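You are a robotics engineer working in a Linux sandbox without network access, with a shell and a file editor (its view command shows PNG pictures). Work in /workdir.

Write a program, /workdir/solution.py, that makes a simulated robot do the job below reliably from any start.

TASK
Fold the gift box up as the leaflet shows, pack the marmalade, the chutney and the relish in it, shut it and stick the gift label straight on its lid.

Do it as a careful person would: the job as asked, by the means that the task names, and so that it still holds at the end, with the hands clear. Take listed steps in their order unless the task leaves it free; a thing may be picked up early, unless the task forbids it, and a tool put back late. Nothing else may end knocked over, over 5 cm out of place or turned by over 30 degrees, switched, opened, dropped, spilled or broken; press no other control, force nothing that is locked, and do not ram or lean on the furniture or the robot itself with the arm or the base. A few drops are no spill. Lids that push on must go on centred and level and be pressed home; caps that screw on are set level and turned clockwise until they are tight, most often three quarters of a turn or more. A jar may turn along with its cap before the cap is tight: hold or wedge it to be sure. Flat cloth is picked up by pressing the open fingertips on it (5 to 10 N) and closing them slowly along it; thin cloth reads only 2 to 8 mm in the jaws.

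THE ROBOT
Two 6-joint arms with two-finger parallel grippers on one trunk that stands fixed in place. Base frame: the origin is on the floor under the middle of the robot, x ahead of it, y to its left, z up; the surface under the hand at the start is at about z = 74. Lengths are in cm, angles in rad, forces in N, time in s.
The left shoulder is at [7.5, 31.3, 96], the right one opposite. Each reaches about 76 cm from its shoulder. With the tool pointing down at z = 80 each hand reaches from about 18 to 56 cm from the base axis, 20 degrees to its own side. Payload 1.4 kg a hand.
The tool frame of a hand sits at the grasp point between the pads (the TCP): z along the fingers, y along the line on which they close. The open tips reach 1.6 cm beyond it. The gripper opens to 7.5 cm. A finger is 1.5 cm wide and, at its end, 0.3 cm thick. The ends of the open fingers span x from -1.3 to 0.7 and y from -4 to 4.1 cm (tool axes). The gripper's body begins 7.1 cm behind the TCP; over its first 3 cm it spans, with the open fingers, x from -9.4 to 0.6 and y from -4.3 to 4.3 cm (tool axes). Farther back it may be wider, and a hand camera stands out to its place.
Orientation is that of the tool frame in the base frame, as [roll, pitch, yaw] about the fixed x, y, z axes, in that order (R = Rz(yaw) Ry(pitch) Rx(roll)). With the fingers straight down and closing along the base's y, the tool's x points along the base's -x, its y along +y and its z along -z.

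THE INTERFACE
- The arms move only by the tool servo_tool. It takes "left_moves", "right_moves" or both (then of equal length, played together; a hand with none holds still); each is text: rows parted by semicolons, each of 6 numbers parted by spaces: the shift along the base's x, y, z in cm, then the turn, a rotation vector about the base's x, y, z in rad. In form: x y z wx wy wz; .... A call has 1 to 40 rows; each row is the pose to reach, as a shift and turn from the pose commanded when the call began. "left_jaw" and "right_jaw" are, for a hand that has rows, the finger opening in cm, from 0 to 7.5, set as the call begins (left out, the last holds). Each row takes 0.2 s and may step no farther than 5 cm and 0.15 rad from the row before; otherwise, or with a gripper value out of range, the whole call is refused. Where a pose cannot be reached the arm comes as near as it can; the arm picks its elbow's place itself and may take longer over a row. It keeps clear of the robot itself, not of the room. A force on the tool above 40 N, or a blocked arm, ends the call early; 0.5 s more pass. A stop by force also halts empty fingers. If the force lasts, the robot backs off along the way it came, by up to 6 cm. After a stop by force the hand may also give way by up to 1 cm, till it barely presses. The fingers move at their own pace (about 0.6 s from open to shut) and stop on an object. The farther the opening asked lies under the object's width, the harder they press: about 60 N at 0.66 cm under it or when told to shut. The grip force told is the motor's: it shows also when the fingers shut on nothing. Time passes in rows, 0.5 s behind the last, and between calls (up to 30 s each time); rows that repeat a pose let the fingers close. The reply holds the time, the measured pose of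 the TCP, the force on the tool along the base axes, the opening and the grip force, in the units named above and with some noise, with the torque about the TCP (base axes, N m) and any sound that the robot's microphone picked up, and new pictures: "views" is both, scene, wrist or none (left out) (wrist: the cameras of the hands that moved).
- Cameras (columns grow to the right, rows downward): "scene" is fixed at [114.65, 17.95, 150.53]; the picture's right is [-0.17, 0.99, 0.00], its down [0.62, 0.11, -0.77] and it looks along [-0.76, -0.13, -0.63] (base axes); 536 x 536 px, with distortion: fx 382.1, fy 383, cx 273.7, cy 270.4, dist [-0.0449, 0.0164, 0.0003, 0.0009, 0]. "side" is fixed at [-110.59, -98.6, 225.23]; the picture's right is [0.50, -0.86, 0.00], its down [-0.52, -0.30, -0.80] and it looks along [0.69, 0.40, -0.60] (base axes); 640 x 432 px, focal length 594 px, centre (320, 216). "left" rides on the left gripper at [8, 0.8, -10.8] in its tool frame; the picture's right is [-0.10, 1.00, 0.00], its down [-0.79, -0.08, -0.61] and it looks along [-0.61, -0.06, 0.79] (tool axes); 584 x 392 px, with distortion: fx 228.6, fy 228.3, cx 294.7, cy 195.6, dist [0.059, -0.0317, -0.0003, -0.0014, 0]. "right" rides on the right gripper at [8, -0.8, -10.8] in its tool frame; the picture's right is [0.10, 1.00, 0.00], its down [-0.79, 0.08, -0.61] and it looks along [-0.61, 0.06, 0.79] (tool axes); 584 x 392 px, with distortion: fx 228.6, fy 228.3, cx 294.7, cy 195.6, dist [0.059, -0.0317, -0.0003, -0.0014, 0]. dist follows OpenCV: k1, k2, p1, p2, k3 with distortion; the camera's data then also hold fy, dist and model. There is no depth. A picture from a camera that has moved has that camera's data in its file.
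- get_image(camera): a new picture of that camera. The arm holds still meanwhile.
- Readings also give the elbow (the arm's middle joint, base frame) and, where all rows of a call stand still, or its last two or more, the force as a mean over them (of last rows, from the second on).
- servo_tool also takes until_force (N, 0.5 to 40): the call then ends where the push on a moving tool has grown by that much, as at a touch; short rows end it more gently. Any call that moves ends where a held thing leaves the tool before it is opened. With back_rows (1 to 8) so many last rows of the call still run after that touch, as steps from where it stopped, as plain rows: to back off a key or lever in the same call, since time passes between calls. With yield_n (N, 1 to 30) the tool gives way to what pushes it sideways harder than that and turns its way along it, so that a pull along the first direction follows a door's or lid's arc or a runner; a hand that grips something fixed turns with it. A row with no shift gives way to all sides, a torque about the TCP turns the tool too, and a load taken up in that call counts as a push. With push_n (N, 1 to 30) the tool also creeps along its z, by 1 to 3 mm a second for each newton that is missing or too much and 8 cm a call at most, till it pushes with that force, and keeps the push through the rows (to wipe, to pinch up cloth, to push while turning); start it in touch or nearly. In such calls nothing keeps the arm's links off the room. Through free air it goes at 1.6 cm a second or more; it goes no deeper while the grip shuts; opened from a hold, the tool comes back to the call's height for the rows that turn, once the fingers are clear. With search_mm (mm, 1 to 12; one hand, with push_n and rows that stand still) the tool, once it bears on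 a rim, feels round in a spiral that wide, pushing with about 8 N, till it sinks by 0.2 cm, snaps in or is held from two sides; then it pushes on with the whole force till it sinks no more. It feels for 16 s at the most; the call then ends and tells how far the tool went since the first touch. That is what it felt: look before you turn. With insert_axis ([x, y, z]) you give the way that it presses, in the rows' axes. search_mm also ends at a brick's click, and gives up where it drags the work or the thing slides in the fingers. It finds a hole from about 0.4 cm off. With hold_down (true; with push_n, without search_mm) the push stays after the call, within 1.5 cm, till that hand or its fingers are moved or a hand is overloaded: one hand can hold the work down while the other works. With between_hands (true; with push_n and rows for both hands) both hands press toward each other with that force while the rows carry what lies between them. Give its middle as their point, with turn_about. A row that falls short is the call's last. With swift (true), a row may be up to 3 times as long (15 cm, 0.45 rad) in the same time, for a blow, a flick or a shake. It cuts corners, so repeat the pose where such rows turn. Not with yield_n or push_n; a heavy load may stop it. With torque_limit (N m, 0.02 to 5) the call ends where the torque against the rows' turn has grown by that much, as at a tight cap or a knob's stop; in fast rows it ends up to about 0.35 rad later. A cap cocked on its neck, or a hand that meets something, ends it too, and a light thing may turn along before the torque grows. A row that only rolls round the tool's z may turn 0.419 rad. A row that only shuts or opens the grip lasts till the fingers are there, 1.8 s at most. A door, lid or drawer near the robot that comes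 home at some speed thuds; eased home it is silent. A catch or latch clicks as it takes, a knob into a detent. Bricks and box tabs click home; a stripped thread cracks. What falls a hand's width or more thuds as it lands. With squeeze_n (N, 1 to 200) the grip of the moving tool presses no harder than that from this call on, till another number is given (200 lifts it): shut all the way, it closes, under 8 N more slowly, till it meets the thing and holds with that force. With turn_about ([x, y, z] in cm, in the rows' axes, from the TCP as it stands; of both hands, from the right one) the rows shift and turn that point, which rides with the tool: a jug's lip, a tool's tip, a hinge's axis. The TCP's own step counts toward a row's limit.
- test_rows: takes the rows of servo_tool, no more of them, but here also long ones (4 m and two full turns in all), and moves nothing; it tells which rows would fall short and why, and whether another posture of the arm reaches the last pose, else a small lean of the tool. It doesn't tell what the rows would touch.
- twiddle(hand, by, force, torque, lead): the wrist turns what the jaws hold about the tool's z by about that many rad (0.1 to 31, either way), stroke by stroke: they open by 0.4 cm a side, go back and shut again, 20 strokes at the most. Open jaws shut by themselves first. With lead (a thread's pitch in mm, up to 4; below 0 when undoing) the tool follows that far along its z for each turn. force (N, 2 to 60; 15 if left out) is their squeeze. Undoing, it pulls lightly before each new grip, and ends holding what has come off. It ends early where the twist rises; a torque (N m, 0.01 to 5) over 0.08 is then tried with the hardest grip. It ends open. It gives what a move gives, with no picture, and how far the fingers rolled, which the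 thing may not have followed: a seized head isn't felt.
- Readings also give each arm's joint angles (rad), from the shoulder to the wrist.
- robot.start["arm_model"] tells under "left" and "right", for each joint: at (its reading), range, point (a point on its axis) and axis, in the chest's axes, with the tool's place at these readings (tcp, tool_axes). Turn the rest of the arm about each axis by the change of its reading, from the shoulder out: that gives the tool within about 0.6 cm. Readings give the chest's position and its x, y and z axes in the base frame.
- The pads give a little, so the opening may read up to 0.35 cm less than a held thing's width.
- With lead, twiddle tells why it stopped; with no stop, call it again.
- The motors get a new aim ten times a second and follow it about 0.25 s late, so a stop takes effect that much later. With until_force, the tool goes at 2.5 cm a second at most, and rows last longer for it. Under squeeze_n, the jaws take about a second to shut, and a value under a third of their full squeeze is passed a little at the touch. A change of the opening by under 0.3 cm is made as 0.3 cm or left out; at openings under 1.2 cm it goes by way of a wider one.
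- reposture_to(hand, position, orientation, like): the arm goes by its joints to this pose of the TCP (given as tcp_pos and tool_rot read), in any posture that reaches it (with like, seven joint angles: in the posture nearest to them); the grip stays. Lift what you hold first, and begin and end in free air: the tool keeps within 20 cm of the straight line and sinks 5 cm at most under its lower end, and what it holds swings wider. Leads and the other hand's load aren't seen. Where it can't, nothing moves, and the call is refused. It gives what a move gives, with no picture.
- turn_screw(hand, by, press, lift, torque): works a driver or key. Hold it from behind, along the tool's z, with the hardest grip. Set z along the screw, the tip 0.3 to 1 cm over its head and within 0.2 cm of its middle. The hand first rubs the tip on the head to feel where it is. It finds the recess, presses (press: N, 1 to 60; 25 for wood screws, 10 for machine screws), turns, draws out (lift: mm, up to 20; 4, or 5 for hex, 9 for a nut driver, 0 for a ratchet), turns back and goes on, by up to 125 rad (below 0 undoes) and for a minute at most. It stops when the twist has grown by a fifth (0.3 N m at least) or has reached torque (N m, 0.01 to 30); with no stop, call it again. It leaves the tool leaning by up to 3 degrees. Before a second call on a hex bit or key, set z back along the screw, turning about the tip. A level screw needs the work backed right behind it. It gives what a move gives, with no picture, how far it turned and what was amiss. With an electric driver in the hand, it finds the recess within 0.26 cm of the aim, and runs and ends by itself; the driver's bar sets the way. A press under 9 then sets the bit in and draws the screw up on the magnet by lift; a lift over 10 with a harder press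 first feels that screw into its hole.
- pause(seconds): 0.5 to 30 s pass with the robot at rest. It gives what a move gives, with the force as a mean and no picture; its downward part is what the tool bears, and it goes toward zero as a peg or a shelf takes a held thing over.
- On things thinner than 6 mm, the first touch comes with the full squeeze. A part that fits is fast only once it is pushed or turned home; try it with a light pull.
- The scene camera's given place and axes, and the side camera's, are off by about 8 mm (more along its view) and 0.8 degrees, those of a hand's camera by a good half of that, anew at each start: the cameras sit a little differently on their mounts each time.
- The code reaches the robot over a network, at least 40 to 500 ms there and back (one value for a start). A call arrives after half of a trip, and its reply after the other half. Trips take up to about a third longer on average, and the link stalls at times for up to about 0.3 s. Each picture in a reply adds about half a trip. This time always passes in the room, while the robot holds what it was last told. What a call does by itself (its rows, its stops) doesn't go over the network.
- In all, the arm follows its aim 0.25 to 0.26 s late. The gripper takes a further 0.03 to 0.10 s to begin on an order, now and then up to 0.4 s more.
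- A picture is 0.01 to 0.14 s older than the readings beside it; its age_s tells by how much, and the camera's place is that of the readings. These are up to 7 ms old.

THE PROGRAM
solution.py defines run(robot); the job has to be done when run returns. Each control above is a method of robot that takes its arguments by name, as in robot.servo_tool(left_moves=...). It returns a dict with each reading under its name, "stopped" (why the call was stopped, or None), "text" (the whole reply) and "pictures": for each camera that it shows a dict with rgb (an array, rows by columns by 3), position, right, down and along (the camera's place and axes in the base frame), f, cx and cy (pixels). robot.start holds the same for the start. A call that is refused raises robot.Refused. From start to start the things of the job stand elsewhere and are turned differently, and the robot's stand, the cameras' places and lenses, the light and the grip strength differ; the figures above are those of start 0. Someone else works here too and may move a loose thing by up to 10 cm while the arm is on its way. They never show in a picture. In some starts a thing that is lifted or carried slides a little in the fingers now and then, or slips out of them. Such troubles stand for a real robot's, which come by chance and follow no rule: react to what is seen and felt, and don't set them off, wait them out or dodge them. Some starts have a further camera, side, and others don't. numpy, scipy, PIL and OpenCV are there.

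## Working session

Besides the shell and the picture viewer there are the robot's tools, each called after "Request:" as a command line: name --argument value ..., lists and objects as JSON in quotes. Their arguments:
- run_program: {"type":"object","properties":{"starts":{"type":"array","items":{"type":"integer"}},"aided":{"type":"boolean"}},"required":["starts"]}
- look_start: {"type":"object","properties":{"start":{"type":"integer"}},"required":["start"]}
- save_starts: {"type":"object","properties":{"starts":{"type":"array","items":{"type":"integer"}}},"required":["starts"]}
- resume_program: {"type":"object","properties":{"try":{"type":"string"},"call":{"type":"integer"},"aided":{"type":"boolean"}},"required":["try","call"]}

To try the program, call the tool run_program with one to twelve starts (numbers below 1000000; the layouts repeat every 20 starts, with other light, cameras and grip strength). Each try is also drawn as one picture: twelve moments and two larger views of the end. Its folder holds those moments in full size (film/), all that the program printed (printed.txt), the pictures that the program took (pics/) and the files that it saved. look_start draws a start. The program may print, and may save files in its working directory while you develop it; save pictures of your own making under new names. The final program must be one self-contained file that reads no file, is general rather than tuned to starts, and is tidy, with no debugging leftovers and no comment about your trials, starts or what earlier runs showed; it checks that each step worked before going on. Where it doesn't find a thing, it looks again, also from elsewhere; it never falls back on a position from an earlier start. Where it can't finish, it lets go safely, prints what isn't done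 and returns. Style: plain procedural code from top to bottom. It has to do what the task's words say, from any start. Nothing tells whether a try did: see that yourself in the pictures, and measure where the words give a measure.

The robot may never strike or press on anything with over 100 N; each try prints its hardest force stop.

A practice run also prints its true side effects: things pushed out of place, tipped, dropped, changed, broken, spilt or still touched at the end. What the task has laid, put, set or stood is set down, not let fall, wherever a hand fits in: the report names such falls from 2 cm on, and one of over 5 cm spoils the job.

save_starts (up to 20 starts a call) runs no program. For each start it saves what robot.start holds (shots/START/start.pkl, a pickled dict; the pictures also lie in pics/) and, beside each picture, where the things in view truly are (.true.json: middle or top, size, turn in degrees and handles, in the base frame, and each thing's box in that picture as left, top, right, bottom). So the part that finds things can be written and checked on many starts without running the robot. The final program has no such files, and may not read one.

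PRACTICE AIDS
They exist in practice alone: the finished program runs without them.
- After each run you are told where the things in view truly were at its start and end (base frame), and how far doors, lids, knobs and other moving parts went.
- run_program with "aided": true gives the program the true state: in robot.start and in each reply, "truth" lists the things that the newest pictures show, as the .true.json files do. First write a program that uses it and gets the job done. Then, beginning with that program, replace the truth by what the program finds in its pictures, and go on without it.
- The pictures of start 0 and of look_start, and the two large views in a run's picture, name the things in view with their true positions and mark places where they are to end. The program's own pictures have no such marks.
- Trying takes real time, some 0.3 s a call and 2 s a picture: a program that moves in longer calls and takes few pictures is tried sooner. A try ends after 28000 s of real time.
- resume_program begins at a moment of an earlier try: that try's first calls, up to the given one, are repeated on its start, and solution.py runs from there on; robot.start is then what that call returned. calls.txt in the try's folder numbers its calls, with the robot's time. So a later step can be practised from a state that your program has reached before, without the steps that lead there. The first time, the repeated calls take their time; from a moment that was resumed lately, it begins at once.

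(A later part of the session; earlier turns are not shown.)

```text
start 60: the program ran to its end; ended at 1380 s after 723 calls; force stops 0; side effects: none; picture: runs/116_start60/film.png
truly, at the start (base frame, cm): gift box middle [30.9, -8.1, 74.1], turned -78.0 degrees; marmalade middle [43.5, 37.0, 76.7], turned -167.0 degrees; gift box inside top [31.3, -8.0, 74.3], turned -78.0 degrees; chutney middle [46.7, 29.4, 76.7], turned -158.0 degrees; relish middle [49.8, 21.9, 76.7], turned -149.0 degrees; gift label middle [39.3, -45.5, 81.5], turned -129.0 degrees; gift box front wall middle [22.3, -10.0, 74.1], turned to 0.0 degrees (shut 90.0, open 0.0); gift box right outer wall middle [33.8, -20.9, 74.1], turned to -0.0 degrees (shut 90.0, open 0.0); gift box right front ear middle [25.0, -21.7, 74.1], turned to -0.0 degrees (shut 90.0, open 0.0); gift box left inner wall middle [26.6, 11.7, 74.1], turned to 0.0 degrees (shut 90.0, open 0.0); gift box back wall middle [39.7, -6.1, 74.1], turned to -0.0 degrees (shut 90.0, open 0.0); gift box right wall top middle [34.5, -24.4, 74.1], turned to 0.0 degrees (shut 90.0, open 0.0); gift box right back ear middle [42.1, -17.9, 74.1], turned to 0.0 degrees (shut 90.0, open 0.0); gift box left wall top middle [27.4, 8.2, 74.1], turned to 0.0 degrees (shut 90.0, open 0.0); gift box left back ear middle [36.9, 5.5, 74.1], turned to 0.0 degrees (shut 90.0, open 0.0); jar tray middle [46.7, 29.4, 74.6], turned -158.0 degrees
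truly, at the end (base frame, cm): gift label middle [40.4, -14.1, 80.6], turned -85.0 degrees; label feeder middle [42.4, -48.1, 77.7], turned -129.0 degrees; gift box right wall top middle [41.3, -20.3, 80.6], turned to 91.1 degrees (shut 90.0, open 0.0); gift box right outer wall middle [41.4, -20.6, 77.4], turned to 89.6 degrees (shut 90.0, open 0.0); gift box right inner wall middle [41.3, -19.9, 77.4], turned to 88.2 degrees (shut 90.0, open 0.0); gift box right lid wing middle [41.2, -18.9, 78.1], turned to 103.2 degrees (shut 90.0, open 0.0); jar tray middle [46.7, 29.4, 74.6], turned -157.0 degrees; gift box front wall middle [34.4, -11.7, 77.4], turned to 89.2 degrees (shut 90.0, open 0.0); gift box lid middle [40.0, -10.9, 80.4], turned to 91.3 degrees (shut 90.0, open 0.0); gift box tuck flap middle [34.7, -11.6, 77.3], turned to 88.4 degrees (shut 90.0, open 0.0); gift box back wall middle [45.5, -10.1, 77.4], turned to 91.2 degrees (shut 90.0, open 0.0); gift box left wall top middle [38.7, -1.5, 80.7], turned to 90.2 degrees (shut 90.0, open 0.0); gift box left lid wing middle [39.0, -2.8, 78.1], turned to 103.2 degrees (shut 90.0, open 0.0); gift box left inner wall middle [38.7, -1.8, 77.5], turned to 89.2 degrees (shut 90.0, open 0.0); gift box left outer wall middle [38.7, -1.1, 77.4], turned to 89.6 degrees (shut 90.0, open 0.0)
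truly, parts that move: gift box front wall turns from 90 (shut) to 0 (open) degrees: 0 at the start, 0 to 128.2 on the way, 89.2 at the end; gift box right outer wall turns from 90 (shut) to 0 (open) degrees: -0 at the start, -0.1 to 90.4 on the way, 89.6 at the end; gift box right front ear turns from 90 (shut) to 0 (open) degrees: -0 at the start, -0 to 163.9 on the way, 89.5 at the end; gift box left inner wall turns from 90 (shut) to 0 (open) degrees: 0 at the start, 0 to 100.7 on the way, 89.2 at the end; gift box back wall turns from 90 (shut) to 0 (open) degrees: -0 at the start, -0 to 91.2 on the way, 91.2 at the end; gift box right wall top turns from 90 (shut) to 0 (open) degrees: 0 at the start, -4 to 98.8 on the way, 91.1 at the end; gift box right back ear turns from 90 (shut) to 0 (open) degrees: 0 at the start, -0.7 to 158.2 on the way, 89.5 at the end; gift box left wall top turns from 90 (shut) to 0 (open) degrees: 0 at the start, -0.6 to 94.2 on the way, 90.2 at the end
real 4693 cpu 239 jobs 29

start 62: the program ran to its end; ended at 1909 s after 826 calls; force stops 0; side effects: none; picture: runs/116_start62/film.png
truly, at the start (base frame, cm): gift box middle [25.9, -12.7, 74.1], turned -66.0 degrees; marmalade middle [29.7, 15.3, 76.7], turned -39.0 degrees; gift box inside top [26.3, -12.6, 74.3], turned -66.0 degrees; chutney middle [33.9, 22.4, 76.7], turned -30.0 degrees; relish middle [38.0, 29.5, 76.7], turned -21.0 degrees; gift label middle [35.0, -54.4, 81.5], turned -122.0 degrees; gift box left back ear middle [29.1, 1.8, 74.1], turned to 0.0 degrees (shut 90.0, open 0.0); gift box left wall top middle [19.2, 2.5, 74.1], turned to 0.0 degrees (shut 90.0, open 0.0); gift box left outer wall middle [20.6, -0.7, 74.1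], turned to -0.0 degrees (shut 90.0, open 0.0); gift box back wall middle [34.1, -9.1, 74.1], turned to -0.0 degrees (shut 90.0, open 0.0); gift box left inner wall middle [17.8, 5.8, 74.1], turned to 0.0 degrees (shut 90.0, open 0.0); gift box left lid wing middle [37.6, 4.6, 74.1], turned to 0.0 degrees (shut 90.0, open 0.0); gift box right outer wall middle [31.2, -24.7, 74.1], turned to -0.0 degrees (shut 90.0, open 0.0); gift box right back ear middle [38.8, -20.2, 74.1], turned to 0.0 degrees (shut 90.0, open 0.0); gift box front wall middle [17.8, -16.3, 74.1], turned to 0.0 degrees (shut 90.0, open 0.0); gift box right wall top middle [32.7, -28.0, 74.1], turned to 0.0 degrees (shut 90.0, open 0.0)
truly, at the end (base frame, cm): gift box middle [42.7, 0.5, 74.1], turned -84.0 degrees; gift label middle [43.0, -1.8, 80.6], turned -84.0 degrees; jar tray middle [33.9, 22.4, 74.6], turned -30.0 degrees; label feeder middle [38.4, -56.6, 77.7], turned -122.0 degrees; gift box left wall top middle [41.7, 10.0, 80.7], turned to 88.8 degrees (shut 90.0, open 0.0); gift box left outer wall middle [41.7, 10.3, 77.4], turned to 89.6 degrees (shut 90.0, open 0.0); gift box right wall top middle [43.7, -9.0, 80.6], turned to 92.0 degrees (shut 90.0, open 0.0); gift box left inner wall middle [41.8, 9.6, 77.5], turned to 90.5 degrees (shut 90.0, open 0.0); gift box left lid wing middle [42.0, 8.6, 78.1], turned to 103.2 degrees (shut 90.0, open 0.0); gift box right outer wall middle [43.7, -9.3, 77.4], turned to 89.6 degrees (shut 90.0, open 0.0); gift box right inner wall middle [43.6, -8.6, 77.4], turned to 87.4 degrees (shut 90.0, open 0.0); gift box right lid wing middle [43.6, -7.6, 78.1], turned to 103.2 degrees (shut 90.0, open 0.0); gift box lid middle [42.7, 0.5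, 80.4], turned to 91.3 degrees (shut 90.0, open 0.0); gift box front wall middle [37.0, -0.1, 77.4], turned to 89.2 degrees (shut 90.0, open 0.0); gift box tuck flap middle [37.3, 0.0, 77.3], turned to 88.4 degrees (shut 90.0, open 0.0)
truly, parts that move: gift box left back ear turns from 90 (shut) to 0 (open) degrees: 0 at the start, -1.3 to 161.8 on the way, 89.5 at the end; gift box left wall top turns from 90 (shut) to 0 (open) degrees: 0 at the start, -0.5 to 94 on the way, 88.8 at the end; gift box left outer wall turns from 90 (shut) to 0 (open) degrees: -0 at the start, -2.4 to 90.5 on the way, 89.6 at the end; gift box back wall turns from 90 (shut) to 0 (open) degrees: -0 at the start, -0 to 91.6 on the way, 91.2 at the end; gift box left inner wall turns from 90 (shut) to 0 (open) degrees: 0 at the start, 0 to 119.5 on the way, 90.5 at the end; gift box left lid wing turns from 90 (shut) to 0 (open) degrees: 0 at the start, 0 to 172 on the way, 103.2 at the end; gift box right outer wall turns from 90 (shut) to 0 (open) degrees: -0 at the start, -0.4 to 90.4 on the way, 89.6 at the end; gift box right back ear turns from 90 (shut) to 0 (open) degrees: 0 at the start, -8.5 to 157.4 on the way, 89.5 at the end
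real 6039 cpu 169 jobs 33

start 64: the program ran to its end; ended at 1082 s after 544 calls; force stops 0; side effects: none; picture: runs/116_start64/film.png
truly, at the start (base frame, cm): gift box middle [25.8, -15.2, 74.1], turned -122.0 degrees; marmalade middle [36.7, 34.5, 76.7], turned 163.0 degrees; gift box inside top [26.1, -15.4, 74.3], turned -122.0 degrees; chutney middle [35.5, 26.3, 76.7], turned 172.0 degrees; relish middle [34.3, 18.2, 76.7], turned -179.0 degrees; gift label middle [27.1, -49.3, 81.5], turned -91.0 degrees; gift box left inner wall middle [36.5, 1.9, 74.1], turned to 0.0 degrees (shut 90.0, open 0.0); gift box left wall top middle [34.6, -1.1, 74.1], turned to 0.0 degrees (shut 90.0, open 0.0); gift box left front ear middle [24.7, -0.4, 74.1], turned to -0.0 degrees (shut 90.0, open 0.0); gift box left outer wall middle [32.7, -4.1, 74.1], turned to -0.0 degrees (shut 90.0, open 0.0); jar tray middle [35.5, 26.3, 74.6], turned 172.0 degrees; gift box back wall middle [33.3, -20.0, 74.1], turned to -0.0 degrees (shut 90.0, open 0.0); gift box left back ear middle [39.6, -9.7, 74.1], turned to 0.0 degrees (shut 90.0, open 0.0); gift box front wall middle [18.3, -10.5, 74.1], turned to 0.0 degrees (shut 90.0, open 0.0); gift box lid middle [40.7, -24.6, 74.1], turned to -0.0 degrees (shut 90.0, open 0.0); gift box left lid wing middle [46.6, -15.2, 74.1], turned to 0.0 degrees (shut 90.0, open 0.0)
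truly, at the end (base frame, cm): gift box middle [44.5, -18.1, 74.2], turned -106.0 degrees; marmalade middle [36.7, 34.5, 76.7], turned 163.0 degrees; gift box inside top [44.9, -18.3, 74.3], turned -106.0 degrees; chutney middle [35.5, 26.3, 76.7], turned 172.0 degrees; relish middle [34.3, 18.2, 76.7], turned -179.0 degrees; gift label middle [27.1, -49.3, 81.5], turned -91.0 degrees; label feeder middle [31.2, -49.4, 77.7], turned -91.0 degrees; gift box right front ear middle [37.1, -25.6, 78.1], turned to 95.3 degrees (shut 90.0, open 0.0); gift box right inner wall middle [38.8, -37.4, 74.9], turned to 12.5 degrees (shut 90.0, open 0.0); gift box right wall top middle [39.8, -34.1, 74.2], turned to 0.6 degrees (shut 90.0, open 0.0); jar tray middle [35.5, 26.3, 74.6], turned 172.0 degrees; gift box right outer wall middle [40.8, -30.7, 74.1], turned to -0.0 degrees (shut 90.0, open 0.0); gift box right lid wing middle [53.0, -32.2, 84.2], turned to 0.0 degrees (shut 90.0, open 0.0); gift box right back ear middle [46.9, -28.9, 78.1], turned to 87.6 degrees (shut 90.0, open 0.0); gift box front wall middle [37.5, -16.1, 77.0], turned to 60.4 degrees (shut 90.0, open 0.0); gift box lid middle [56.2, -21.6, 84.2], turned to 4.7 degrees (shut 90.0, open 0.0)
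truly, parts that move: gift box left inner wall turns from 90 (shut) to 0 (open) degrees: 0 at the start, 0 to 39.3 on the way, 14.3 at the end; gift box left wall top turns from 90 (shut) to 0 (open) degrees: 0 at the start, -0.7 to 0.8 on the way, 0.2 at the end; gift box left front ear turns from 90 (shut) to 0 (open) degrees: -0 at the start, -0 to 157.4 on the way, 85.5 at the end; gift box left outer wall turns from 90 (shut) to 0 (open) degrees: -0 at the start, -0.1 to 0.2 on the way, -0 at the end; gift box back wall turns from 90 (shut) to 0 (open) degrees: -0 at the start, -0 to 114 on the way, 54.8 at the end; gift box left back ear turns from 90 (shut) to 0 (open) degrees: 0 at the start, -1.8 to 154 on the way, 83.2 at the end; gift box front wall turns from 90 (shut) to 0 (open) degrees: 0 at the start, 0 to 133.7 on the way, 60.4 at the end; gift box lid turns from 90 (shut) to 0 (open) degrees: -0 at the start, -0 to 7.6 on the way, 4.7 at the end
Not done: folding the box, packing the jars, shutting the box, sticking the label on straight (a step has failed again and again).
real 3123 cpu 145 jobs 31

start 66: the program ran to its end; ended at 1146 s after 629 calls; force stops 0; side effects: none; picture: runs/116_start66/film.png
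truly, at the start (base frame, cm): gift box middle [41.3, -3.1, 74.1], turned -89.0 degrees; marmalade middle [39.5, 31.5, 76.7], turned -92.0 degrees; gift box inside top [41.7, -3.1, 74.3], turned -89.0 degrees; chutney middle [47.7, 32.5, 76.7], turned -83.0 degrees; relish middle [55.8, 33.4, 76.7], turned -74.0 degrees; gift label middle [53.3, -37.6, 81.5], turned -80.0 degrees; gift box right front ear middle [32.8, -15.3, 74.1], turned to -0.0 degrees (shut 90.0, open 0.0); gift box front wall middle [32.4, -3.3, 74.1], turned to 0.0 degrees (shut 90.0, open 0.0); gift box left inner wall middle [40.9, 17.1, 74.1], turned to 0.0 degrees (shut 90.0, open 0.0); gift box right outer wall middle [41.6, -16.2, 74.1], turned to -0.0 degrees (shut 90.0, open 0.0); gift box left wall top middle [41.0, 13.6, 74.1], turned to 0.0 degrees (shut 90.0, open 0.0); jar tray middle [47.7, 32.5, 74.6], turned -83.0 degrees; gift box right wall top middle [41.7, -19.8, 74.1], turned to 0.0 degrees (shut 90.0, open 0.0); gift box left outer wall middle [41.0, 10.0, 74.1], turned to -0.0 degrees (shut 90.0, open 0.0); gift box right inner wall middle [41.8, -23.3, 74.1], turned to 0.0 degrees (shut 90.0, open 0.0); gift box left front ear middle [32.3, 8.7, 74.1], turned to -0.0 degrees (shut 90.0, open 0.0)
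truly, at the end (base frame, cm): gift label middle [39.8, -1.4, 80.6], turned -93.0 degrees; jar tray middle [47.7, 32.5, 74.6], turned -83.0 degrees; label feeder middle [57.2, -36.9, 77.7], turned -80.0 degrees; gift box left wall top middle [39.6, 10.0, 80.6], turned to 90.5 degrees (shut 90.0, open 0.0); gift box right wall top middle [38.9, -9.1, 80.6], turned to 91.6 degrees (shut 90.0, open 0.0); gift box left outer wall middle [39.6, 10.3, 77.4], turned to 89.6 degrees (shut 90.0, open 0.0); gift box left inner wall middle [39.6, 9.6, 77.4], turned to 88.9 degrees (shut 90.0, open 0.0); gift box right outer wall middle [38.9, -9.4, 77.4], turned to 89.6 degrees (shut 90.0, open 0.0); gift box left lid wing middle [39.7, 8.6, 78.1], turned to 103.2 degrees (shut 90.0, open 0.0); gift box right inner wall middle [39.0, -8.7, 77.4], turned to 87.8 degrees (shut 90.0, open 0.0); gift box right lid wing middle [39.1, -7.7, 78.1], turned to 103.2 degrees (shut 90.0, open 0.0); gift box lid middle [39.3, 0.4, 80.4], turned to 91.3 degrees (shut 90.0, open 0.0); gift box front wall middle [33.6, 0.6, 77.4], turned to 89.3 degrees (shut 90.0, open 0.0); gift box tuck flap middle [33.9, 0.6, 77.3], turned to 88.3 degrees (shut 90.0, open 0.0)
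truly, parts that move: gift box right front ear turns from 90 (shut) to 0 (open) degrees: -0 at the start, -4.3 to 161.6 on the way, 89.5 at the end; gift box front wall turns from 90 (shut) to 0 (open) degrees: 0 at the start, 0 to 137.1 on the way, 89.3 at the end; gift box left inner wall turns from 90 (shut) to 0 (open) degrees: 0 at the start, 0 to 110.4 on the way, 88.9 at the end; gift box right outer wall turns from 90 (shut) to 0 (open) degrees: -0 at the start, -0.1 to 90.5 on the way, 89.6 at the end; gift box left wall top turns from 90 (shut) to 0 (open) degrees: 0 at the start, -0.4 to 94.2 on the way, 90.5 at the end; gift box right wall top turns from 90 (shut) to 0 (open) degrees: 0 at the start, 0 to 99 on the way, 91.6 at the end; gift box left outer wall turns from 90 (shut) to 0 (open) degrees: -0 at the start, -0 to 90.4 on the way, 89.6 at the end; gift box right inner wall turns from 90 (shut) to 0 (open) degrees: 0 at the start, 0 to 108 on the way, 87.8 at the end
real 3970 cpu 139 jobs 25

start 68: the program ran to its end; ended at 1293 s after 676 calls; force stops 0; side effects: none; picture: runs/116_start68/film.png
truly, at the start (base frame, cm): gift box middle [41.0, -6.3, 74.1], turned -76.0 degrees; marmalade middle [48.7, 29.9, 76.7], turned -128.0 degrees; gift box inside top [41.3, -6.2, 74.3], turned -76.0 degrees; chutney middle [55.9, 26.0, 76.7], turned -119.0 degrees; relish middle [63.1, 22.1, 76.7], turned -110.0 degrees; gift label middle [54.8, -47.5, 81.5], turned -60.0 degrees; gift box front wall middle [32.4, -8.5, 74.1], turned to 0.0 degrees (shut 90.0, open 0.0); gift box right front ear middle [35.4, -20.1, 74.1], turned to -0.0 degrees (shut 90.0, open 0.0); gift box right outer wall middle [44.2, -19.0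, 74.1], turned to -0.0 degrees (shut 90.0, open 0.0); gift box left front ear middle [29.5, 3.2, 74.1], turned to -0.0 degrees (shut 90.0, open 0.0); gift box right wall top middle [45.1, -22.5, 74.1], turned to 0.0 degrees (shut 90.0, open 0.0); gift box right inner wall middle [45.9, -25.9, 74.1], turned to 0.0 degrees (shut 90.0, open 0.0); gift box left outer wall middle [37.7, 6.4, 74.1], turned to -0.0 degrees (shut 90.0, open 0.0); gift box back wall middle [49.6, -4.1, 74.1], turned to -0.0 degrees (shut 90.0, open 0.0); gift box right back ear middle [52.4, -15.8, 74.1], turned to 0.0 degrees (shut 90.0, open 0.0); gift box left wall top middle [36.9, 9.8, 74.1], turned to 0.0 degrees (shut 90.0, open 0.0)
truly, at the end (base frame, cm): gift box middle [42.7, 0.4, 74.1], turned -74.0 degrees; gift label middle [43.6, -2.1, 80.6], turned -79.0 degrees; gift box left wall top middle [40.0, 9.5, 80.7], turned to 90.0 degrees (shut 90.0, open 0.0); label feeder middle [58.3, -45.5, 77.7], turned -60.0 degrees; gift box left outer wall middle [39.9, 9.9, 77.4], turned to 89.6 degrees (shut 90.0, open 0.0); jar tray middle [55.9, 26.0, 74.6], turned -119.0 degrees; gift box left inner wall middle [40.1, 9.2, 77.5], turned to 89.3 degrees (shut 90.0, open 0.0); gift box left lid wing middle [40.5, 8.3, 78.1], turned to 103.2 degrees (shut 90.0, open 0.0); gift box right wall top middle [45.4, -8.7, 80.6], turned to 92.3 degrees (shut 90.0, open 0.0); gift box right outer wall middle [45.5, -9.0, 77.4], turned to 89.6 degrees (shut 90.0, open 0.0); gift box right inner wall middle [45.3, -8.4, 77.4], turned to 87.0 degrees (shut 90.0, open 0.0); gift box right lid wing middle [45.1, -7.4, 78.1], turned to 103.2 degrees (shut 90.0, open 0.0); gift box front wall middle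 [37.2, -1.2, 77.4], turned to 89.2 degrees (shut 90.0, open 0.0); gift box tuck flap middle [37.5, -1.1, 77.3], turned to 88.4 degrees (shut 90.0, open 0.0); gift box lid middle [42.7, 0.4, 80.4], turned to 91.3 degrees (shut 90.0, open 0.0)
truly, parts that move: gift box front wall turns from 90 (shut) to 0 (open) degrees: 0 at the start, 0 to 138.5 on the way, 89.2 at the end; gift box right front ear turns from 90 (shut) to 0 (open) degrees: -0 at the start, -6.8 to 170.6 on the way, 89.5 at the end; gift box right outer wall turns from 90 (shut) to 0 (open) degrees: -0 at the start, -0.1 to 90.5 on the way, 89.6 at the end; gift box left front ear turns from 90 (shut) to 0 (open) degrees: -0 at the start, -6.8 to 162.9 on the way, 89.5 at the end; gift box right wall top turns from 90 (shut) to 0 (open) degrees: 0 at the start, -0.5 to 96.8 on the way, 92.3 at the end; gift box right inner wall turns from 90 (shut) to 0 (open) degrees: 0 at the start, 0 to 101.2 on the way, 87 at the end; gift box left outer wall turns from 90 (shut) to 0 (open) degrees: -0 at the start, -0 to 90.5 on the way, 89.6 at the end; gift box back wall turns from 90 (shut) to 0 (open) degrees: -0 at the start, -0 to 92.2 on the way, 91.2 at the end
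real 4294 cpu 131 jobs 26

start 72: the program ran to its end; ended at 1415 s after 710 calls; force stops 0; side effects: none; picture: runs/116_start72/film.png
truly, at the start (base frame, cm): gift box middle [24.7, 4.0, 74.1], turned -110.0 degrees; marmalade middle [47.4, 36.9, 76.7], turned 74.0 degrees; gift box inside top [25.1, 3.8, 74.3], turned -110.0 degrees; chutney middle [39.3, 37.9, 76.7], turned 83.0 degrees; relish middle [31.2, 38.9, 76.7], turned 92.0 degrees; gift label middle [45.4, -35.0, 81.5], turned -40.0 degrees; gift box back wall middle [33.1, 0.9, 74.1], turned to -0.0 degrees (shut 90.0, open 0.0); gift box right outer wall middle [20.2, -8.4, 74.1], turned to -0.0 degrees (shut 90.0, open 0.0); gift box right back ear middle [28.9, -10.3, 74.1], turned to 0.0 degrees (shut 90.0, open 0.0); gift box front wall middle [16.4, 7.0, 74.1], turned to 0.0 degrees (shut 90.0, open 0.0); gift box right wall top middle [19.0, -11.7, 74.1], turned to -0.0 degrees (shut 90.0, open 0.0); gift box lid middle [41.3, -2.1, 74.1], turned to -0.0 degrees (shut 90.0, open 0.0); gift box left back ear middle [37.1, 12.2, 74.1], turned to 0.0 degrees (shut 90.0, open 0.0); gift box left outer wall middle [29.2, 16.3, 74.1], turned to -0.0 degrees (shut 90.0, open 0.0); gift box right lid wing middle [37.5, -12.5, 74.1], turned to 0.0 degrees (shut 90.0, open 0.0); gift box right inner wall middle [17.8, -15.0, 74.1], turned to 0.0 degrees (shut 90.0, open 0.0)
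truly, at the end (base frame, cm): gift box middle [43.3, -0.1, 74.1], turned -70.0 degrees; gift label middle [44.2, -2.7, 80.6], turned -71.0 degrees; jar tray middle [39.3, 37.9, 74.6], turned 83.0 degrees; label feeder middle [48.0, -31.9, 77.7], turned -40.0 degrees; gift box left wall top middle [40.0, 8.9, 80.7], turned to 76.5 degrees (shut 90.0, open 0.0); gift box left outer wall middle [39.9, 9.2, 77.4], turned to 89.7 degrees (shut 90.0, open 0.0); gift box left inner wall middle [40.1, 8.5, 77.6], turned to 102.7 degrees (shut 90.0, open 0.0); gift box right wall top middle [46.6, -9.0, 80.6], turned to 92.2 degrees (shut 90.0, open 0.0); gift box left lid wing middle [40.6, 7.6, 78.1], turned to 103.2 degrees (shut 90.0, open 0.0); gift box right outer wall middle [46.7, -9.3, 77.4], turned to 89.6 degrees (shut 90.0, open 0.0); gift box right inner wall middle [46.4, -8.6, 77.4], turned to 87.2 degrees (shut 90.0, open 0.0); gift box right lid wing middle [46.2, -7.7, 78.1], turned to 103.2 degrees (shut 90.0, open 0.0); gift box front wall middle [37.9, -2.0, 77.4], turned to 89.2 degrees (shut 90.0, open 0.0); gift box tuck flap middle [38.2, -1.9, 77.3], turned to 88.3 degrees (shut 90.0, open 0.0); gift box lid middle [43.3, -0.1, 80.4], turned to 91.3 degrees (shut 90.0, open 0.0)
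truly, parts that move: gift box back wall turns from 90 (shut) to 0 (open) degrees: -0 at the start, -0.1 to 92.4 on the way, 91.1 at the end; gift box right outer wall turns from 90 (shut) to 0 (open) degrees: -0 at the start, -1.1 to 90.4 on the way, 89.6 at the end; gift box right back ear turns from 90 (shut) to 0 (open) degrees: 0 at the start, -1.2 to 151.8 on the way, 89.5 at the end; gift box front wall turns from 90 (shut) to 0 (open) degrees: 0 at the start, 0 to 139.6 on the way, 89.2 at the end; gift box right wall top turns from 90 (shut) to 0 (open) degrees: -0 at the start, -0.7 to 98.9 on the way, 92.2 at the end; gift box lid turns from 90 (shut) to 0 (open) degrees: -0 at the start, -55.3 to 91.5 on the way, 91.3 at the end; gift box left back ear turns from 90 (shut) to 0 (open) degrees: 0 at the start, -1.2 to 152.8 on the way, 89.5 at the end; gift box left outer wall turns from 90 (shut) to 0 (open) degrees: -0 at the start, -0 to 90.6 on the way, 89.7 at the end
real 4680 cpu 154 jobs 29

start 77: the program ran to its end; ended at 1143 s after 613 calls; force stops 0; side effects: none; picture: runs/116_start77/film.png
truly, at the start (base frame, cm): gift box middle [42.2, -15.8, 74.1], turned -94.0 degrees; marmalade middle [56.8, 11.1, 76.7], turned 46.0 degrees; gift box inside top [42.6, -15.8, 74.3], turned -94.0 degrees; chutney middle [50.1, 15.8, 76.7], turned 55.0 degrees; relish middle [43.5, 20.6, 76.7], turned 64.0 degrees; gift label middle [40.4, -52.9, 81.5], turned -121.0 degrees; gift box right front ear middle [32.6, -27.1, 74.1], turned to -0.0 degrees (shut 90.0, open 0.0); gift box front wall middle [33.4, -15.1, 74.1], turned to 0.0 degrees (shut 90.0, open 0.0); gift box right outer wall middle [41.2, -28.9, 74.1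], turned to -0.0 degrees (shut 90.0, open 0.0); gift box right wall top middle [40.9, -32.4, 74.1], turned to 0.0 degrees (shut 90.0, open 0.0); gift box right inner wall middle [40.7, -36.0, 74.1], turned to 0.0 degrees (shut 90.0, open 0.0); gift box right back ear middle [50.0, -28.4, 74.1], turned to 0.0 degrees (shut 90.0, open 0.0); gift box left front ear middle [34.4, -3.2, 74.1], turned to -0.0 degrees (shut 90.0, open 0.0); gift box back wall middle [51.1, -16.5, 74.1], turned to -0.0 degrees (shut 90.0, open 0.0); gift box left outer wall middle [43.2, -2.7, 74.1], turned to -0.0 degrees (shut 90.0, open 0.0); gift box left wall top middle [43.5, 0.8, 74.1], turned to 0.0 degrees (shut 90.0, open 0.0)
truly, at the end (base frame, cm): gift label middle [41.0, -2.7, 80.6], turned -83.0 degrees; label feeder middle [43.9, -55.0, 77.7], turned -121.0 degrees; gift box left wall top middle [38.9, 9.2, 80.7], turned to 90.0 degrees (shut 90.0, open 0.0); gift box right wall top middle [41.8, -9.6, 80.6], turned to 92.5 degrees (shut 90.0, open 0.0); gift box left outer wall middle [38.8, 9.5, 77.4], turned to 89.6 degrees (shut 90.0, open 0.0); gift box left inner wall middle [39.0, 8.8, 77.5], turned to 89.4 degrees (shut 90.0, open 0.0); gift box right outer wall middle [41.9, -10.0, 77.4], turned to 89.6 degrees (shut 90.0, open 0.0); gift box left lid wing middle [39.2, 7.8, 78.1], turned to 103.2 degrees (shut 90.0, open 0.0); gift box right inner wall middle [41.8, -9.3, 77.4], turned to 86.9 degrees (shut 90.0, open 0.0); gift box right lid wing middle [41.7, -8.3, 78.1], turned to 103.1 degrees (shut 90.0, open 0.0); jar tray middle [50.3, 16.1, 74.6], turned 54.0 degrees; gift box front wall middle [34.7, -1.1, 77.4], turned to 89.2 degrees (shut 90.0,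 open 0.0); gift box tuck flap middle [35.0, -1.1, 77.3], turned to 88.3 degrees (shut 90.0, open 0.0); gift box lid middle [40.4, -0.2, 80.4], turned to 91.3 degrees (shut 90.0, open 0.0)
truly, parts that move: gift box right front ear turns from 90 (shut) to 0 (open) degrees: -0 at the start, -4 to 162.7 on the way, 89.5 at the end; gift box front wall turns from 90 (shut) to 0 (open) degrees: 0 at the start, 0 to 136.8 on the way, 89.2 at the end; gift box right outer wall turns from 90 (shut) to 0 (open) degrees: -0 at the start, -0 to 90.4 on the way, 89.6 at the end; gift box right wall top turns from 90 (shut) to 0 (open) degrees: 0 at the start, -0.4 to 98.5 on the way, 92.5 at the end; gift box right inner wall turns from 90 (shut) to 0 (open) degrees: 0 at the start, 0 to 106.8 on the way, 86.9 at the end; gift box right back ear turns from 90 (shut) to 0 (open) degrees: 0 at the start, -1.3 to 164 on the way, 89.5 at the end; gift box left front ear turns from 90 (shut) to 0 (open) degrees: -0 at the start, -4 to 167.2 on the way, 89.5 at the end; gift box back wall turns from 90 (shut) to 0 (open) degrees: -0 at the start, -0 to 91.2 on the way, 91.1 at the end
real 3853 cpu 123 jobs 24

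start 81: the program ran to its end; ended at 1634 s after 920 calls; force stops 0; side effects: none; picture: runs/116_start81/film.png
truly, at the start (base frame, cm): gift box middle [32.5, -15.8, 74.1], turned -75.0 degrees; marmalade middle [46.8, 33.6, 76.7], turned 122.0 degrees; gift box inside top [32.9, -15.7, 74.3], turned -75.0 degrees; chutney middle [40.6, 28.2, 76.7], turned 131.0 degrees; relish middle [34.5, 22.8, 76.7], turned 140.0 degrees; gift label middle [42.4, -45.7, 81.5], turned -121.0 degrees; gift box left inner wall middle [27.4, 3.8, 74.1], turned to 0.0 degrees (shut 90.0, open 0.0); gift box left wall top middle [28.3, 0.4, 74.1], turned to 0.0 degrees (shut 90.0, open 0.0); gift box left outer wall middle [29.2, -3.1, 74.1], turned to -0.0 degrees (shut 90.0, open 0.0); gift box left front ear middle [21.0, -6.4, 74.1], turned to -0.0 degrees (shut 90.0, open 0.0); gift box left back ear middle [38.0, -1.9, 74.1], turned to 0.0 degrees (shut 90.0, open 0.0); jar tray middle [40.6, 28.2, 74.6], turned 131.0 degrees; gift box front wall middle [24.0, -18.0, 74.1], turned to 0.0 degrees (shut 90.0, open 0.0); gift box left lid wing middle [46.8, -0.6, 74.1], turned to 0.0 degrees (shut 90.0, open 0.0); gift box back wall middle [41.2, -13.5, 74.1], turned to -0.0 degrees (shut 90.0, open 0.0); gift box right front ear middle [27.1, -29.6, 74.1], turned to -0.0 degrees (shut 90.0, open 0.0)
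truly, at the end (base frame, cm): gift box middle [39.6, -1.4, 74.1], turned -84.0 degrees; gift label middle [39.9, -4.4, 80.6], turned -87.0 degrees; label feeder middle [45.9, -47.8, 77.7], turned -121.0 degrees; jar tray middle [40.6, 28.2, 74.6], turned 131.0 degrees; gift box right wall top middle [40.6, -10.9, 80.7], turned to 89.3 degrees (shut 90.0, open 0.0); gift box left wall top middle [38.6, 8.1, 80.7], turned to 90.0 degrees (shut 90.0, open 0.0); gift box right outer wall middle [40.7, -11.2, 77.4], turned to 89.6 degrees (shut 90.0, open 0.0); gift box right inner wall middle [40.6, -10.5, 77.5], turned to 90.1 degrees (shut 90.0, open 0.0); gift box right lid wing middle [40.6, -9.5, 78.1], turned to 103.2 degrees (shut 90.0, open 0.0); gift box left outer wall middle [38.5, 8.4, 77.4], turned to 89.6 degrees (shut 90.0, open 0.0); gift box left inner wall middle [38.6, 7.7, 77.5], turned to 89.4 degrees (shut 90.0, open 0.0); gift box left lid wing middle [38.8, 6.7, 78.1], turned to 103.2 degrees (shut 90.0, open 0.0); gift box front wall middle [33.9, -2.0, 77.4], turned to 89.2 degrees (shut 90.0, open 0.0); gift box lid middle [39.6, -1.4, 80.4], turned to 91.3 degrees (shut 90.0, open 0.0); gift box tuck flap middle [34.2, -2.0, 77.3], turned to 88.3 degrees (shut 90.0, open 0.0)
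truly, parts that move: gift box left inner wall turns from 90 (shut) to 0 (open) degrees: 0 at the start, 0 to 108.7 on the way, 89.4 at the end; gift box left wall top turns from 90 (shut) to 0 (open) degrees: 0 at the start, -1.2 to 97.9 on the way, 90 at the end; gift box left outer wall turns from 90 (shut) to 0 (open) degrees: -0 at the start, -0.3 to 90.4 on the way, 89.6 at the end; gift box left front ear turns from 90 (shut) to 0 (open) degrees: -0 at the start, -2.8 to 155.3 on the way, 89.5 at the end; gift box left back ear turns from 90 (shut) to 0 (open) degrees: 0 at the start, -7.3 to 156 on the way, 89.5 at the end; gift box front wall turns from 90 (shut) to 0 (open) degrees: 0 at the start, 0 to 136 on the way, 89.2 at the end; gift box left lid wing turns from 90 (shut) to 0 (open) degrees: 0 at the start, 0 to 172 on the way, 103.2 at the end; gift box back wall turns from 90 (shut) to 0 (open) degrees: -0 at the start, -0.2 to 91.2 on the way, 91.1 at the end
real 5442 cpu 191 jobs 41

start 83: the program ran to its end; ended at 1533 s after 664 calls; force stops 0; side effects: none; picture: runs/116_start83/film.png
truly, at the start (base frame, cm): gift box middle [27.3, -7.9, 74.1], turned -98.0 degrees; marmalade middle [38.8, 25.6, 76.7], turned 95.0 degrees; gift box inside top [27.7, -8.0, 74.3], turned -98.0 degrees; chutney middle [30.8, 23.6, 76.7], turned 104.0 degrees; relish middle [22.8, 21.6, 76.7], turned 113.0 degrees; gift label middle [49.4, -38.7, 81.5], turned -60.0 degrees; gift box left inner wall middle [29.9, 12.1, 74.1], turned to 0.0 degrees (shut 90.0, open 0.0); jar tray middle [30.8, 23.6, 74.6], turned 104.0 degrees; gift box left wall top middle [29.5, 8.6, 74.1], turned to 0.0 degrees (shut 90.0, open 0.0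); gift box left outer wall middle [29.0, 5.1, 74.1], turned to -0.0 degrees (shut 90.0, open 0.0); gift box right back ear middle [34.4, -21.0, 74.1], turned to 0.0 degrees (shut 90.0, open 0.0); gift box right outer wall middle [25.6, -20.9, 74.1], turned to -0.0 degrees (shut 90.0, open 0.0); gift box back wall middle [36.1, -9.1, 74.1], turned to -0.0 degrees (shut 90.0, open 0.0); gift box right wall top middle [25.1, -24.5, 74.1], turned to 0.0 degrees (shut 90.0, open 0.0); gift box left front ear middle [20.2, 5.1, 74.1], turned to -0.0 degrees (shut 90.0, open 0.0); gift box left back ear middle [37.6, 2.8, 74.1], turned to 0.0 degrees (shut 90.0, open 0.0)
truly, at the end (base frame, cm): gift box middle [39.9, -17.0, 74.1], turned -100.0 degrees; marmalade middle [39.8, -22.0, 76.4], turned 83.0 degrees; gift box inside top [40.3, -17.0, 74.3], turned -100.0 degrees; chutney middle [37.6, -16.7, 76.4], turned 122.0 degrees; relish middle [41.4, -12.4, 76.4], turned -97.0 degrees; gift label middle [49.4, -38.7, 81.5], turned -60.0 degrees; gift box right lid wing middle [42.7, -25.7, 86.5], turned to 103.4 degrees (shut 90.0, open 0.0); gift box right wall top middle [38.4, -26.4, 80.7], turned to 89.6 degrees (shut 90.0, open 0.0); gift box right outer wall middle [38.3, -26.7, 77.4], turned to 89.6 degrees (shut 90.0, open 0.0); gift box right inner wall middle [38.4, -26.0, 77.5], turned to 89.8 degrees (shut 90.0, open 0.0); gift box tuck flap middle [45.6, -17.9, 94.0], turned to 39.9 degrees (shut 90.0, open 0.0); jar tray middle [30.8, 23.6, 74.6], turned 104.0 degrees; gift box lid middle [46.3, -18.0, 86.1], turned to -9.2 degrees (shut 90.0, open 0.0); gift box front wall middle [34.3, -16.0, 77.4], turned to 89.5 degrees (shut 90.0, open 0.0); label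 feeder middle [52.9, -36.6, 77.7], turned -60.0 degrees; gift box back wall middle [45.5, -17.9, 77.4], turned to 90.5 degrees (shut 90.0, open 0.0)
truly, parts that move: gift box left inner wall turns from 90 (shut) to 0 (open) degrees: 0 at the start, 0 to 109.1 on the way, 87.8 at the end; gift box left wall top turns from 90 (shut) to 0 (open) degrees: 0 at the start, -0.2 to 94.2 on the way, 91.6 at the end; gift box left outer wall turns from 90 (shut) to 0 (open) degrees: -0 at the start, -0.1 to 90.4 on the way, 89.6 at the end; gift box right back ear turns from 90 (shut) to 0 (open) degrees: 0 at the start, -0.6 to 160.4 on the way, 89.5 at the end; gift box right outer wall turns from 90 (shut) to 0 (open) degrees: -0 at the start, -0 to 90.5 on the way, 89.6 at the end; gift box back wall turns from 90 (shut) to 0 (open) degrees: -0 at the start, -0 to 110.3 on the way, 90.5 at the end; gift box right wall top turns from 90 (shut) to 0 (open) degrees: 0 at the start, -0.5 to 94.1 on the way, 89.6 at the end; gift box left front ear turns from 90 (shut) to 0 (open) degrees: -0 at the start, -5.7 to 167.8 on the way, 89.5 at the end
Not done: shutting the box, sticking the label on straight (there is no room on the table to go on).
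real 5141 cpu 614 jobs 34
```

```bash
cd /workdir; ./lg 116 64 150 | grep '##' | tail -42 | cut -c1-130; echo; ./lg 116 64 170 | tail -14
```

```text
226 ## > q0.65 40 -12 26 (1.3 -0.9 2) back=62(69)
226 ## 456s pinch_up l front
245 ## > q0.57 39 -12 26 (-0.2 -0.1 0) 
245 ## 501s sweep_over l front
271 ## > q0.62 40 -12 21 (1.0 0.4 -5) front=73(78)
271 ## 555s fold_ear l lfe
289 ## > q0.63 40 -12 21 (0.0 -0.0 -0) front=57(73) lfe=87(83)
289 ## 596s fold_ear l lbe
308 ## > q0.66 40 -12 21 (0.0 0.0 -0) back=51(62)
308 ## 643s fold_ear r rfe
327 ## > q0.68 40 -12 21 (0.0 0.0 -0) rfe=98(83)
327 ## 688s move [40 -15 0] c0.8 n1
341 ## > q0.66 40 -16 -3 (0.2 -0.9 -3) 
341 ## 714s fold_ear r rbe
360 ## > q0.68 40 -16 -5 (-0.4 -0.0 -2) back=49(54) rbe=89(83)
360 ## 758s move [44 -18 -16] c0.8 n8
374 ## > q0.65 45 -18 -18 (0.9 -0.2 -2) back=54(49)
374 ## 784s move [44 -18 -16] c0.8 n2
388 ## > q0.66 44 -18 -17 (0.5 -0.1 -1) 
388 ## 808s move [44 -18 -16] c0.8 n2
402 ## > q0.67 44 -18 -17 (0.5 -0.0 -1) 
402 ## 831s move [44 -18 -16] c0.8 n2
416 ## > q0.66 45 -18 -17 (0.6 0.0 -1) 
416 ## 854s move [44 -18 -16] c0.8 n2
430 ## > q0.66 45 -18 -17 (0.5 0.0 -1) 
430 ## 878s move [44 -18 -16] c0.8 n2
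444 ## > q0.66 45 -18 -17 (0.6 0.0 -1) 
444 ## 901s move [44 -18 -16] c0.8 n2
458 ## > q0.67 44 -18 -17 (0.5 0.0 -1) 
458 ## 924s move [44 -18 -16] c0.8 n2
472 ## > q0.67 44 -18 -17 (0.5 0.0 -1) 
472 ## 948s move [44 -18 -16] c0.8 n2
486 ## > q0.66 44 -18 -17 (0.5 0.1 -1) 
486 ## 972s move [44 -18 -16] c0.8 n2
500 ## > q0.67 44 -18 -17 (0.5 0.1 -1) 
500 ## 996s move [44 -18 -16] c0.8 n2
514 ## > q0.66 44 -18 -17 (0.4 0.1 -1) 
514 ## 1020s move [44 -18 -16] c0.8 n2
528 ## > q0.66 44 -18 -17 (0.4 0.1 -1) 
528 ## 1043s move [44 -18 -16] c0.8 n2
542 ## > q0.66 44 -18 -17 (0.4 0.1 -1) 
542 ## 1068s move [44 -18 -16] c0.8 n2

514 ## 1020s move [44 -18 -16] c0.8 n2
518 glance 0.55 [-0.11 -0.07] [-0.02 0.14]
520 slide at [-3.87 14.94 0.43] lag [-0.35 -0.13 -0.1 ] rot [0. 0. -0.] F [6. 1. 10.] gap 0.0 43.1
520 slide at [-3.78 -15.1 0.33] lag [-0. -0.03 0.01] rot [1. 0. -1.] F [3. 2. 9.] gap 0.0 43.1
528 ## > q0.66 44 -18 -17 (0.4 0.1 -1) 
528 no room: the right hand has no room to raise its side
528 ## 1043s move [44 -18 -16] c0.8 n2
532 glance 0.54 [-0.13 -0.09] [-0.03 0.1 ]
534 slide at [-3.91 14.94 0.33] lag [-0.29 -0.14 0. ] rot [0. 0. -0.] F [1. 3. 9.] gap 0.0 43.0
534 slide at [-3.8 -15.29 0.32] lag [0.03 0.16 0.01] rot [1. 0. -0.] F [3. 1. 10.] gap 0.0 43.3
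542 ## > q0.66 44 -18 -17 (0.4 0.1 -1) 
542 no room: the right hand has no room to raise its side
542 ## 1068s move [44 -18 -16] c0.8 n2
544 {'reposture_to': (64, 117), 'servo_tool': (246, 2327), 'left': (64, 130), 'right': (63, 124), 'scene': (68, 157), 'side': (39, 71)}
```

```bash
cd /workdir && ./lg 116 58 150 | grep '##' | grep -n '' | sed -n '36,70p' | cut -c1-140; echo; ./lg 116 58 170 | tail -12
```

```text
36:360 ## 682s fold_ear l lbe
37:379 ## > q0.65 36 -0 8 (0.1 0.1 0) back=50(54)
38:379 ## 720s raise_side r 
39:402 ## > q0.64 36 -0 8 (-0.0 0.1 0) ri=19(12) ro=41(37)
40:402 ## 790s move [36 -3 0] c0.0 n39
41:416 ## > q0.66 36 -3 3 (0.2 0.5 3) 
42:416 ## 820s move [36 -3 0] c0.0 n37
43:430 ## > q0.65 36 -3 3 (0.2 0.4 3) 
44:430 ## 851s move [36 -3 0] c0.0 n36
45:444 ## > q0.66 36 -3 3 (0.2 0.4 3) 
46:444 ## 878s move [36 -3 0] c0.0 n38
47:458 ## > q0.64 36 -3 2 (0.2 0.3 2) 
48:458 ## 906s move [36 -3 0] c0.0 n36
49:472 ## > q0.65 36 -3 2 (0.2 0.3 2) 
50:472 ## 934s move [36 -3 0] c0.0 n37
51:486 ## > q0.66 36 -3 2 (0.2 0.2 2) 
52:486 ## 957s move [36 -3 0] c0.0 n37
53:500 ## > q0.65 36 -3 2 (0.2 0.2 2) 
54:500 ## 981s move [36 -3 0] c0.0 n37
55:514 ## > q0.65 36 -3 2 (0.2 0.2 2) 
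56:514 ## 1005s move [36 -3 0] c0.0 n37
57:528 ## > q0.65 36 -3 2 (0.2 0.2 2) 
58:528 ## 1029s move [36 -3 0] c0.0 n38
59:542 ## > q0.65 36 -3 2 (0.2 0.2 2) 
60:542 ## 1053s move [36 -3 0] c0.0 n38
61:556 ## > q0.66 36 -3 2 (0.2 0.2 2) 
62:556 ## 1082s move [36 -3 0] c0.0 n36
63:570 ## > q0.66 36 -3 2 (0.2 0.2 2) 
64:570 ## 1106s move [36 -3 0] c0.0 n36
65:584 ## > q0.64 36 -3 2 (0.2 0.2 2) 
66:584 ## 1131s move [36 -3 0] c0.0 n37

562 slide at [3.35 12.17 -0.03] lag [0.44 -0.62 0.37] rot [-1. -1. -0.] F [-3. 4. 8.] gap 0.0 46.2
562 slide at [3.13 -6.61 0.37] lag [-0.18 -0.23 -0.03] rot [-1. 0. -0.] F [1. 2. 9.] gap 0.0 46.1
570 ## > q0.66 36 -3 2 (0.2 0.2 2) 
570 no room: the left hand has no room to hold the walls up
570 ## 1106s move [36 -3 0] c0.0 n36
574 glance 0.61 [0.14 -0.03] [-0.15 0.07]
576 slide at [3.06 12.24 -0.04] lag [0.71 -0.69 0.37] rot [-1. -2. -0.] F [-7. 6. 9.] gap 0.0 45.8
576 slide at [3.18 -6.77 0.4 ] lag [-0.24 -0.06 -0.06] rot [-0. 0. 0.] F [4. 1. 10.] gap 0.0 45.9
584 ## > q0.64 36 -3 2 (0.2 0.2 2) 
584 no room: the left hand has no room to hold the walls up
584 ## 1131s move [36 -3 0] c0.0 n37
586 {'reposture_to': (68, 112), 'servo_tool': (266, 2649), 'left': (68, 101), 'right': (69, 100), 'scene': (74, 122), 'side': (41, 55)}
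```

```bash
cd /workdir && for k in 83 56 81 62 55 58 64; do echo "== $k: $(grep -o '## [0-9]*s .*' runs/116_start$k/log.txt | sed -E 's/## [0-9]+s //; s/ +/ /g; s/move \[ ?/m[/; s/fold_ear . /e/; s/pinch_up/p/; s/ c0.8//; s/TROUBLE/T!/' | cut -c1-60 | paste -sd';' | cut -c1-900)"; done; ./lg 116 83 170 | tail -32
```

```text
== 83: p l li;p r ri;p r tuck;raise_back r ;m[40 -6 -8] n0;p l front;p l front;sweep_over l front;elfe;erfe;erbe;T! the right hand finds no free way;erbe;T! the right hand finds no free way;erbe;T! the right hand finds no free way;erbe;T! the right hand finds no free way;m[40 -6 -8] n0;elbe;erbe;m[46 -6 -8] n13;raise_side r ;close_side r ;m[42 -18 -8] n4;raise_side l ;close_side l ;move_jar l marmalade;move_jar l chutney;move_jar l relish;move_jar r relish;crease_flaps l ;T! the wing is not folded onto the lid;crease_flaps l 
== 56: p r ri;m[32 -12 -40] n4;p l li;p r front;p r front;p r front;sweep_over l front;p r tuck;p r tuck;raise_back r ;elfe;elbe;erbe;T! the right hand finds no free way;erbe;T! the right hand finds no free way;erbe;T! the right hand finds no free way;erbe;T! the right hand finds no free way;m[40 -9 -24] n0;erfe;erbe;m[38 -15 -8] c0.0 n14;m[50 -9 0] c0.1 n36;m[40 -15 0] n1;raise_side l ;close_side l ;T! the left hand has no room to roll its side over;close_side l ;m[36 -6 -8] n3;close_side l ;m[40 0 0] n0;raise_side r ;T! a move ended early: stopped in row 13 (right hand): the f;raise_side r ;close_side r ;move_jar l marmalade;move_jar l chutney;move_jar l relish;crease_flaps l ;shut_lid l ;move_label r 
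== 81: p r ri;m[34 -12 8] n0;p l li;p l li;p l front;p l front;p r front;p r front;sweep_over r front;m[34 -6 24] n0;p l tuck;p l tuck;m[34 -6 40] n1;p l tuck;p l tuck;raise_back l ;T! the box has been moved;raise_back l ;T! the box has been moved;m[32 -6 32] n0;raise_back l ;erfe;erbe;m[40 -9 8] n0;elfe;elbe;m[42 -6 -8] c0.1 n5;raise_side r ;close_side r ;elbe;m[44 -15 -16] n4;raise_side l ;close_side l ;move_jar l marmalade;move_jar l chutney;move_jar l relish;m[38 0 0] n0;crease_flaps l ;crease_flaps l ;shut_lid l ;move_label r 
== 62: p r ri;m[28 -21 -32] n4;m[28 -12 -32] n0;p l li;p l front;p l front;p r front;p l front;p r tuck;p r tuck;m[32 -12 -48] n1;sweep_over l front;m[32 -3 -48] c0.1 n0;raise_back r ;elfe;elbe;m[40 -3 -16] n0;erfe;erbe;m[42 -15 -24] n8;raise_side l ;close_side l ;close_side l ;m[42 3 -8] n0;raise_side r ;close_side r ;move_jar l marmalade;move_jar l chutney;move_jar l relish;crease_flaps r ;shut_lid l ;m[42 0 16] n0;move_label r 
== 55: p r ri;m[30 -15 -16] n0;p l li;p r tuck;p r tuck;raise_back r ;m[38 -9 8] n3;p l front;p l front;sweep_over l front;elfe;elbe;erfe;erbe;m[38 -9 0] n0;raise_side l ;m[38 -9 -16] n3;close_side l ;raise_side r ;close_side r ;move_jar l marmalade;T! the left hand has no room to move a jar;m[34 -12 8] n8;move_jar l marmalade;move_jar l chutney;m[36 0 0] c0.1 n1;move_jar l relish;crease_flaps l ;shut_lid l ;m[40 -6 16] n0;move_label r 
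== 58: p r ri;m[34 -15 -8] n0;p l li;p r front;p r front;m[30 -12 -16] n1;p r tuck;p r tuck;raise_back r ;T! the box has been moved;m[32 -15 -8] n1;raise_back r ;m[38 -6 16] n0;sweep_over l front;elfe;erfe;erbe;m[36 0 8] n1;elbe;raise_side r ;m[36 -3 0] c0.0 n39;m[36 -3 0] c0.0 n37;m[36 -3 0] c0.0 n36;m[36 -3 0] c0.0 n38;m[36 -3 0] c0.0 n36;m[36 -3 0] c0.0 n37;m[36 -3 0] c0.0 n37;m[36 -3 0] c0.0 n37;m[36 -3 0] c0.0 n37;m[36 -3 0] c0.0 n38;m[36 -3 0] c0.0 n38;m[36 -3 0] c0.0 n36;m[36 -3 0] c0.0 n36;m[36 -3 0] c0.0 n37
== 64: p l li;m[30 -12 0] n0;p r ri;m[30 -12 24] n0;p r front;p r front;p l tuck;p l tuck;raise_back l ;m[38 -12 24] n2;p l front;sweep_over l front;elfe;elbe;erfe;m[40 -15 0] n1;erbe;m[44 -18 -16] n8;m[44 -18 -16] n2;m[44 -18 -16] n2;m[44 -18 -16] n2;m[44 -18 -16] n2;m[44 -18 -16] n2;m[44 -18 -16] n2;m[44 -18 -16] n2;m[44 -18 -16] n2;m[44 -18 -16] n2;m[44 -18 -16] n2;m[44 -18 -16] n2;m[44 -18 -16] n2;m[44 -18 -16] n2
574 seat relish 0.65095425 [1.57 4.81 4.8 ] [1.36 4.72 2.4 ]
574 ## 1243s crease_flaps l 
574 take the lid l -0.37 (8.2 7.4 12.3 z+0-9-0 x-4+0-8)
578 glance 0.60 [-0.27 0.13]
580 lid at [5.85 7.59 12.6 ] lag [-0.2 -0.17 0.22] rot [0. 0. -1.] F [5. -2. 1.] gap 0.23 55.8
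580 fold its wing r 1.14 (11.5 -12.5 13.7 z+0+7-6 x+0+6+7)
584 glance 0.52 [-0.75 0.21]
586 clamp at [5.39 -6.33 13.67] lag [0.26 0.11 0.15] rot [0. -1. 0.] F [4. -2. -2.] gap 0.0 5.8
586 ## 1278s TROUBLE the wing is not folded onto the lid
597 ## > q0.56 39 -16 -14 (-1.9 0.5 -6) lid=-10(0)
597 ## 1292s crease_flaps l 
597 take the lid l 0.11 (6.9 7.4 13.7 z-0-9-2 x-1+2-9)
601 glance 0.57 [0.04 0.1 ]
603 lid at [5.97 7.52 13.68] lag [-0.32 -0.1 0.14] rot [0. 2. 0.] F [6. -1. 0.] gap 0.26 34.3
603 fold its wing r 1.15 (11.4 -12.5 13.7 z+0+7-6 x+0+6+7)
607 glance 0.56 [0.13 0.38]
609 clamp at [5.13 -6.39 13.34] lag [0.52 0.17 0.48] rot [1. -1. -0.] F [2. -1. 0.] gap 0.55 23.6
611 fold its wing l 0.33 (11.4 12.5 12.8 z+0-9-1 x-0+1-9)
615 glance 0.52 [0.21 0.37]
617 clamp at [5.63 6.76 12.53] lag [0.02 -0.54 0.29] rot [-0. -2. -0.] F [-1. 1. 2.] gap 0.55 23.0
619 push 0 r 0.60 (6.3 1.2 21.6 z-2+6-7 x-5-6-4)
629 at [0.69 0.27 15.4 ] lag [1.05 0.73 0.65] rot [2. -2. -0.] F [-10. -3. 0.] gap 0.0 42.9
630 40 -17 -10 (0.9 -0.4 4) tuck=112(-0) tilt 1
641 ## > q0.46 40 -17 -10 (1.0 -0.4 4) lid=-8(0) tuck=40(61)
641 no room: the left hand has no room to hold the box
648 ## > q0.43 40 -17 -10 (0.0 0.0 0) 
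648 no room: the left hand has no room to hold the box
655 ## > q0.46 40 -17 -10 (0.0 0.0 -0) 
655 no room: the left hand has no room to hold the box
662 ## > q0.45 40 -17 -10 (-0.0 -0.1 0) 
662 no room: the left hand has no room to hold the box
664 {'reposture_to': (72, 150), 'servo_tool': (338, 3812), 'left': (64, 125), 'right': (59, 115), 'scene': (78, 177), 'side': (53, 101)}
```

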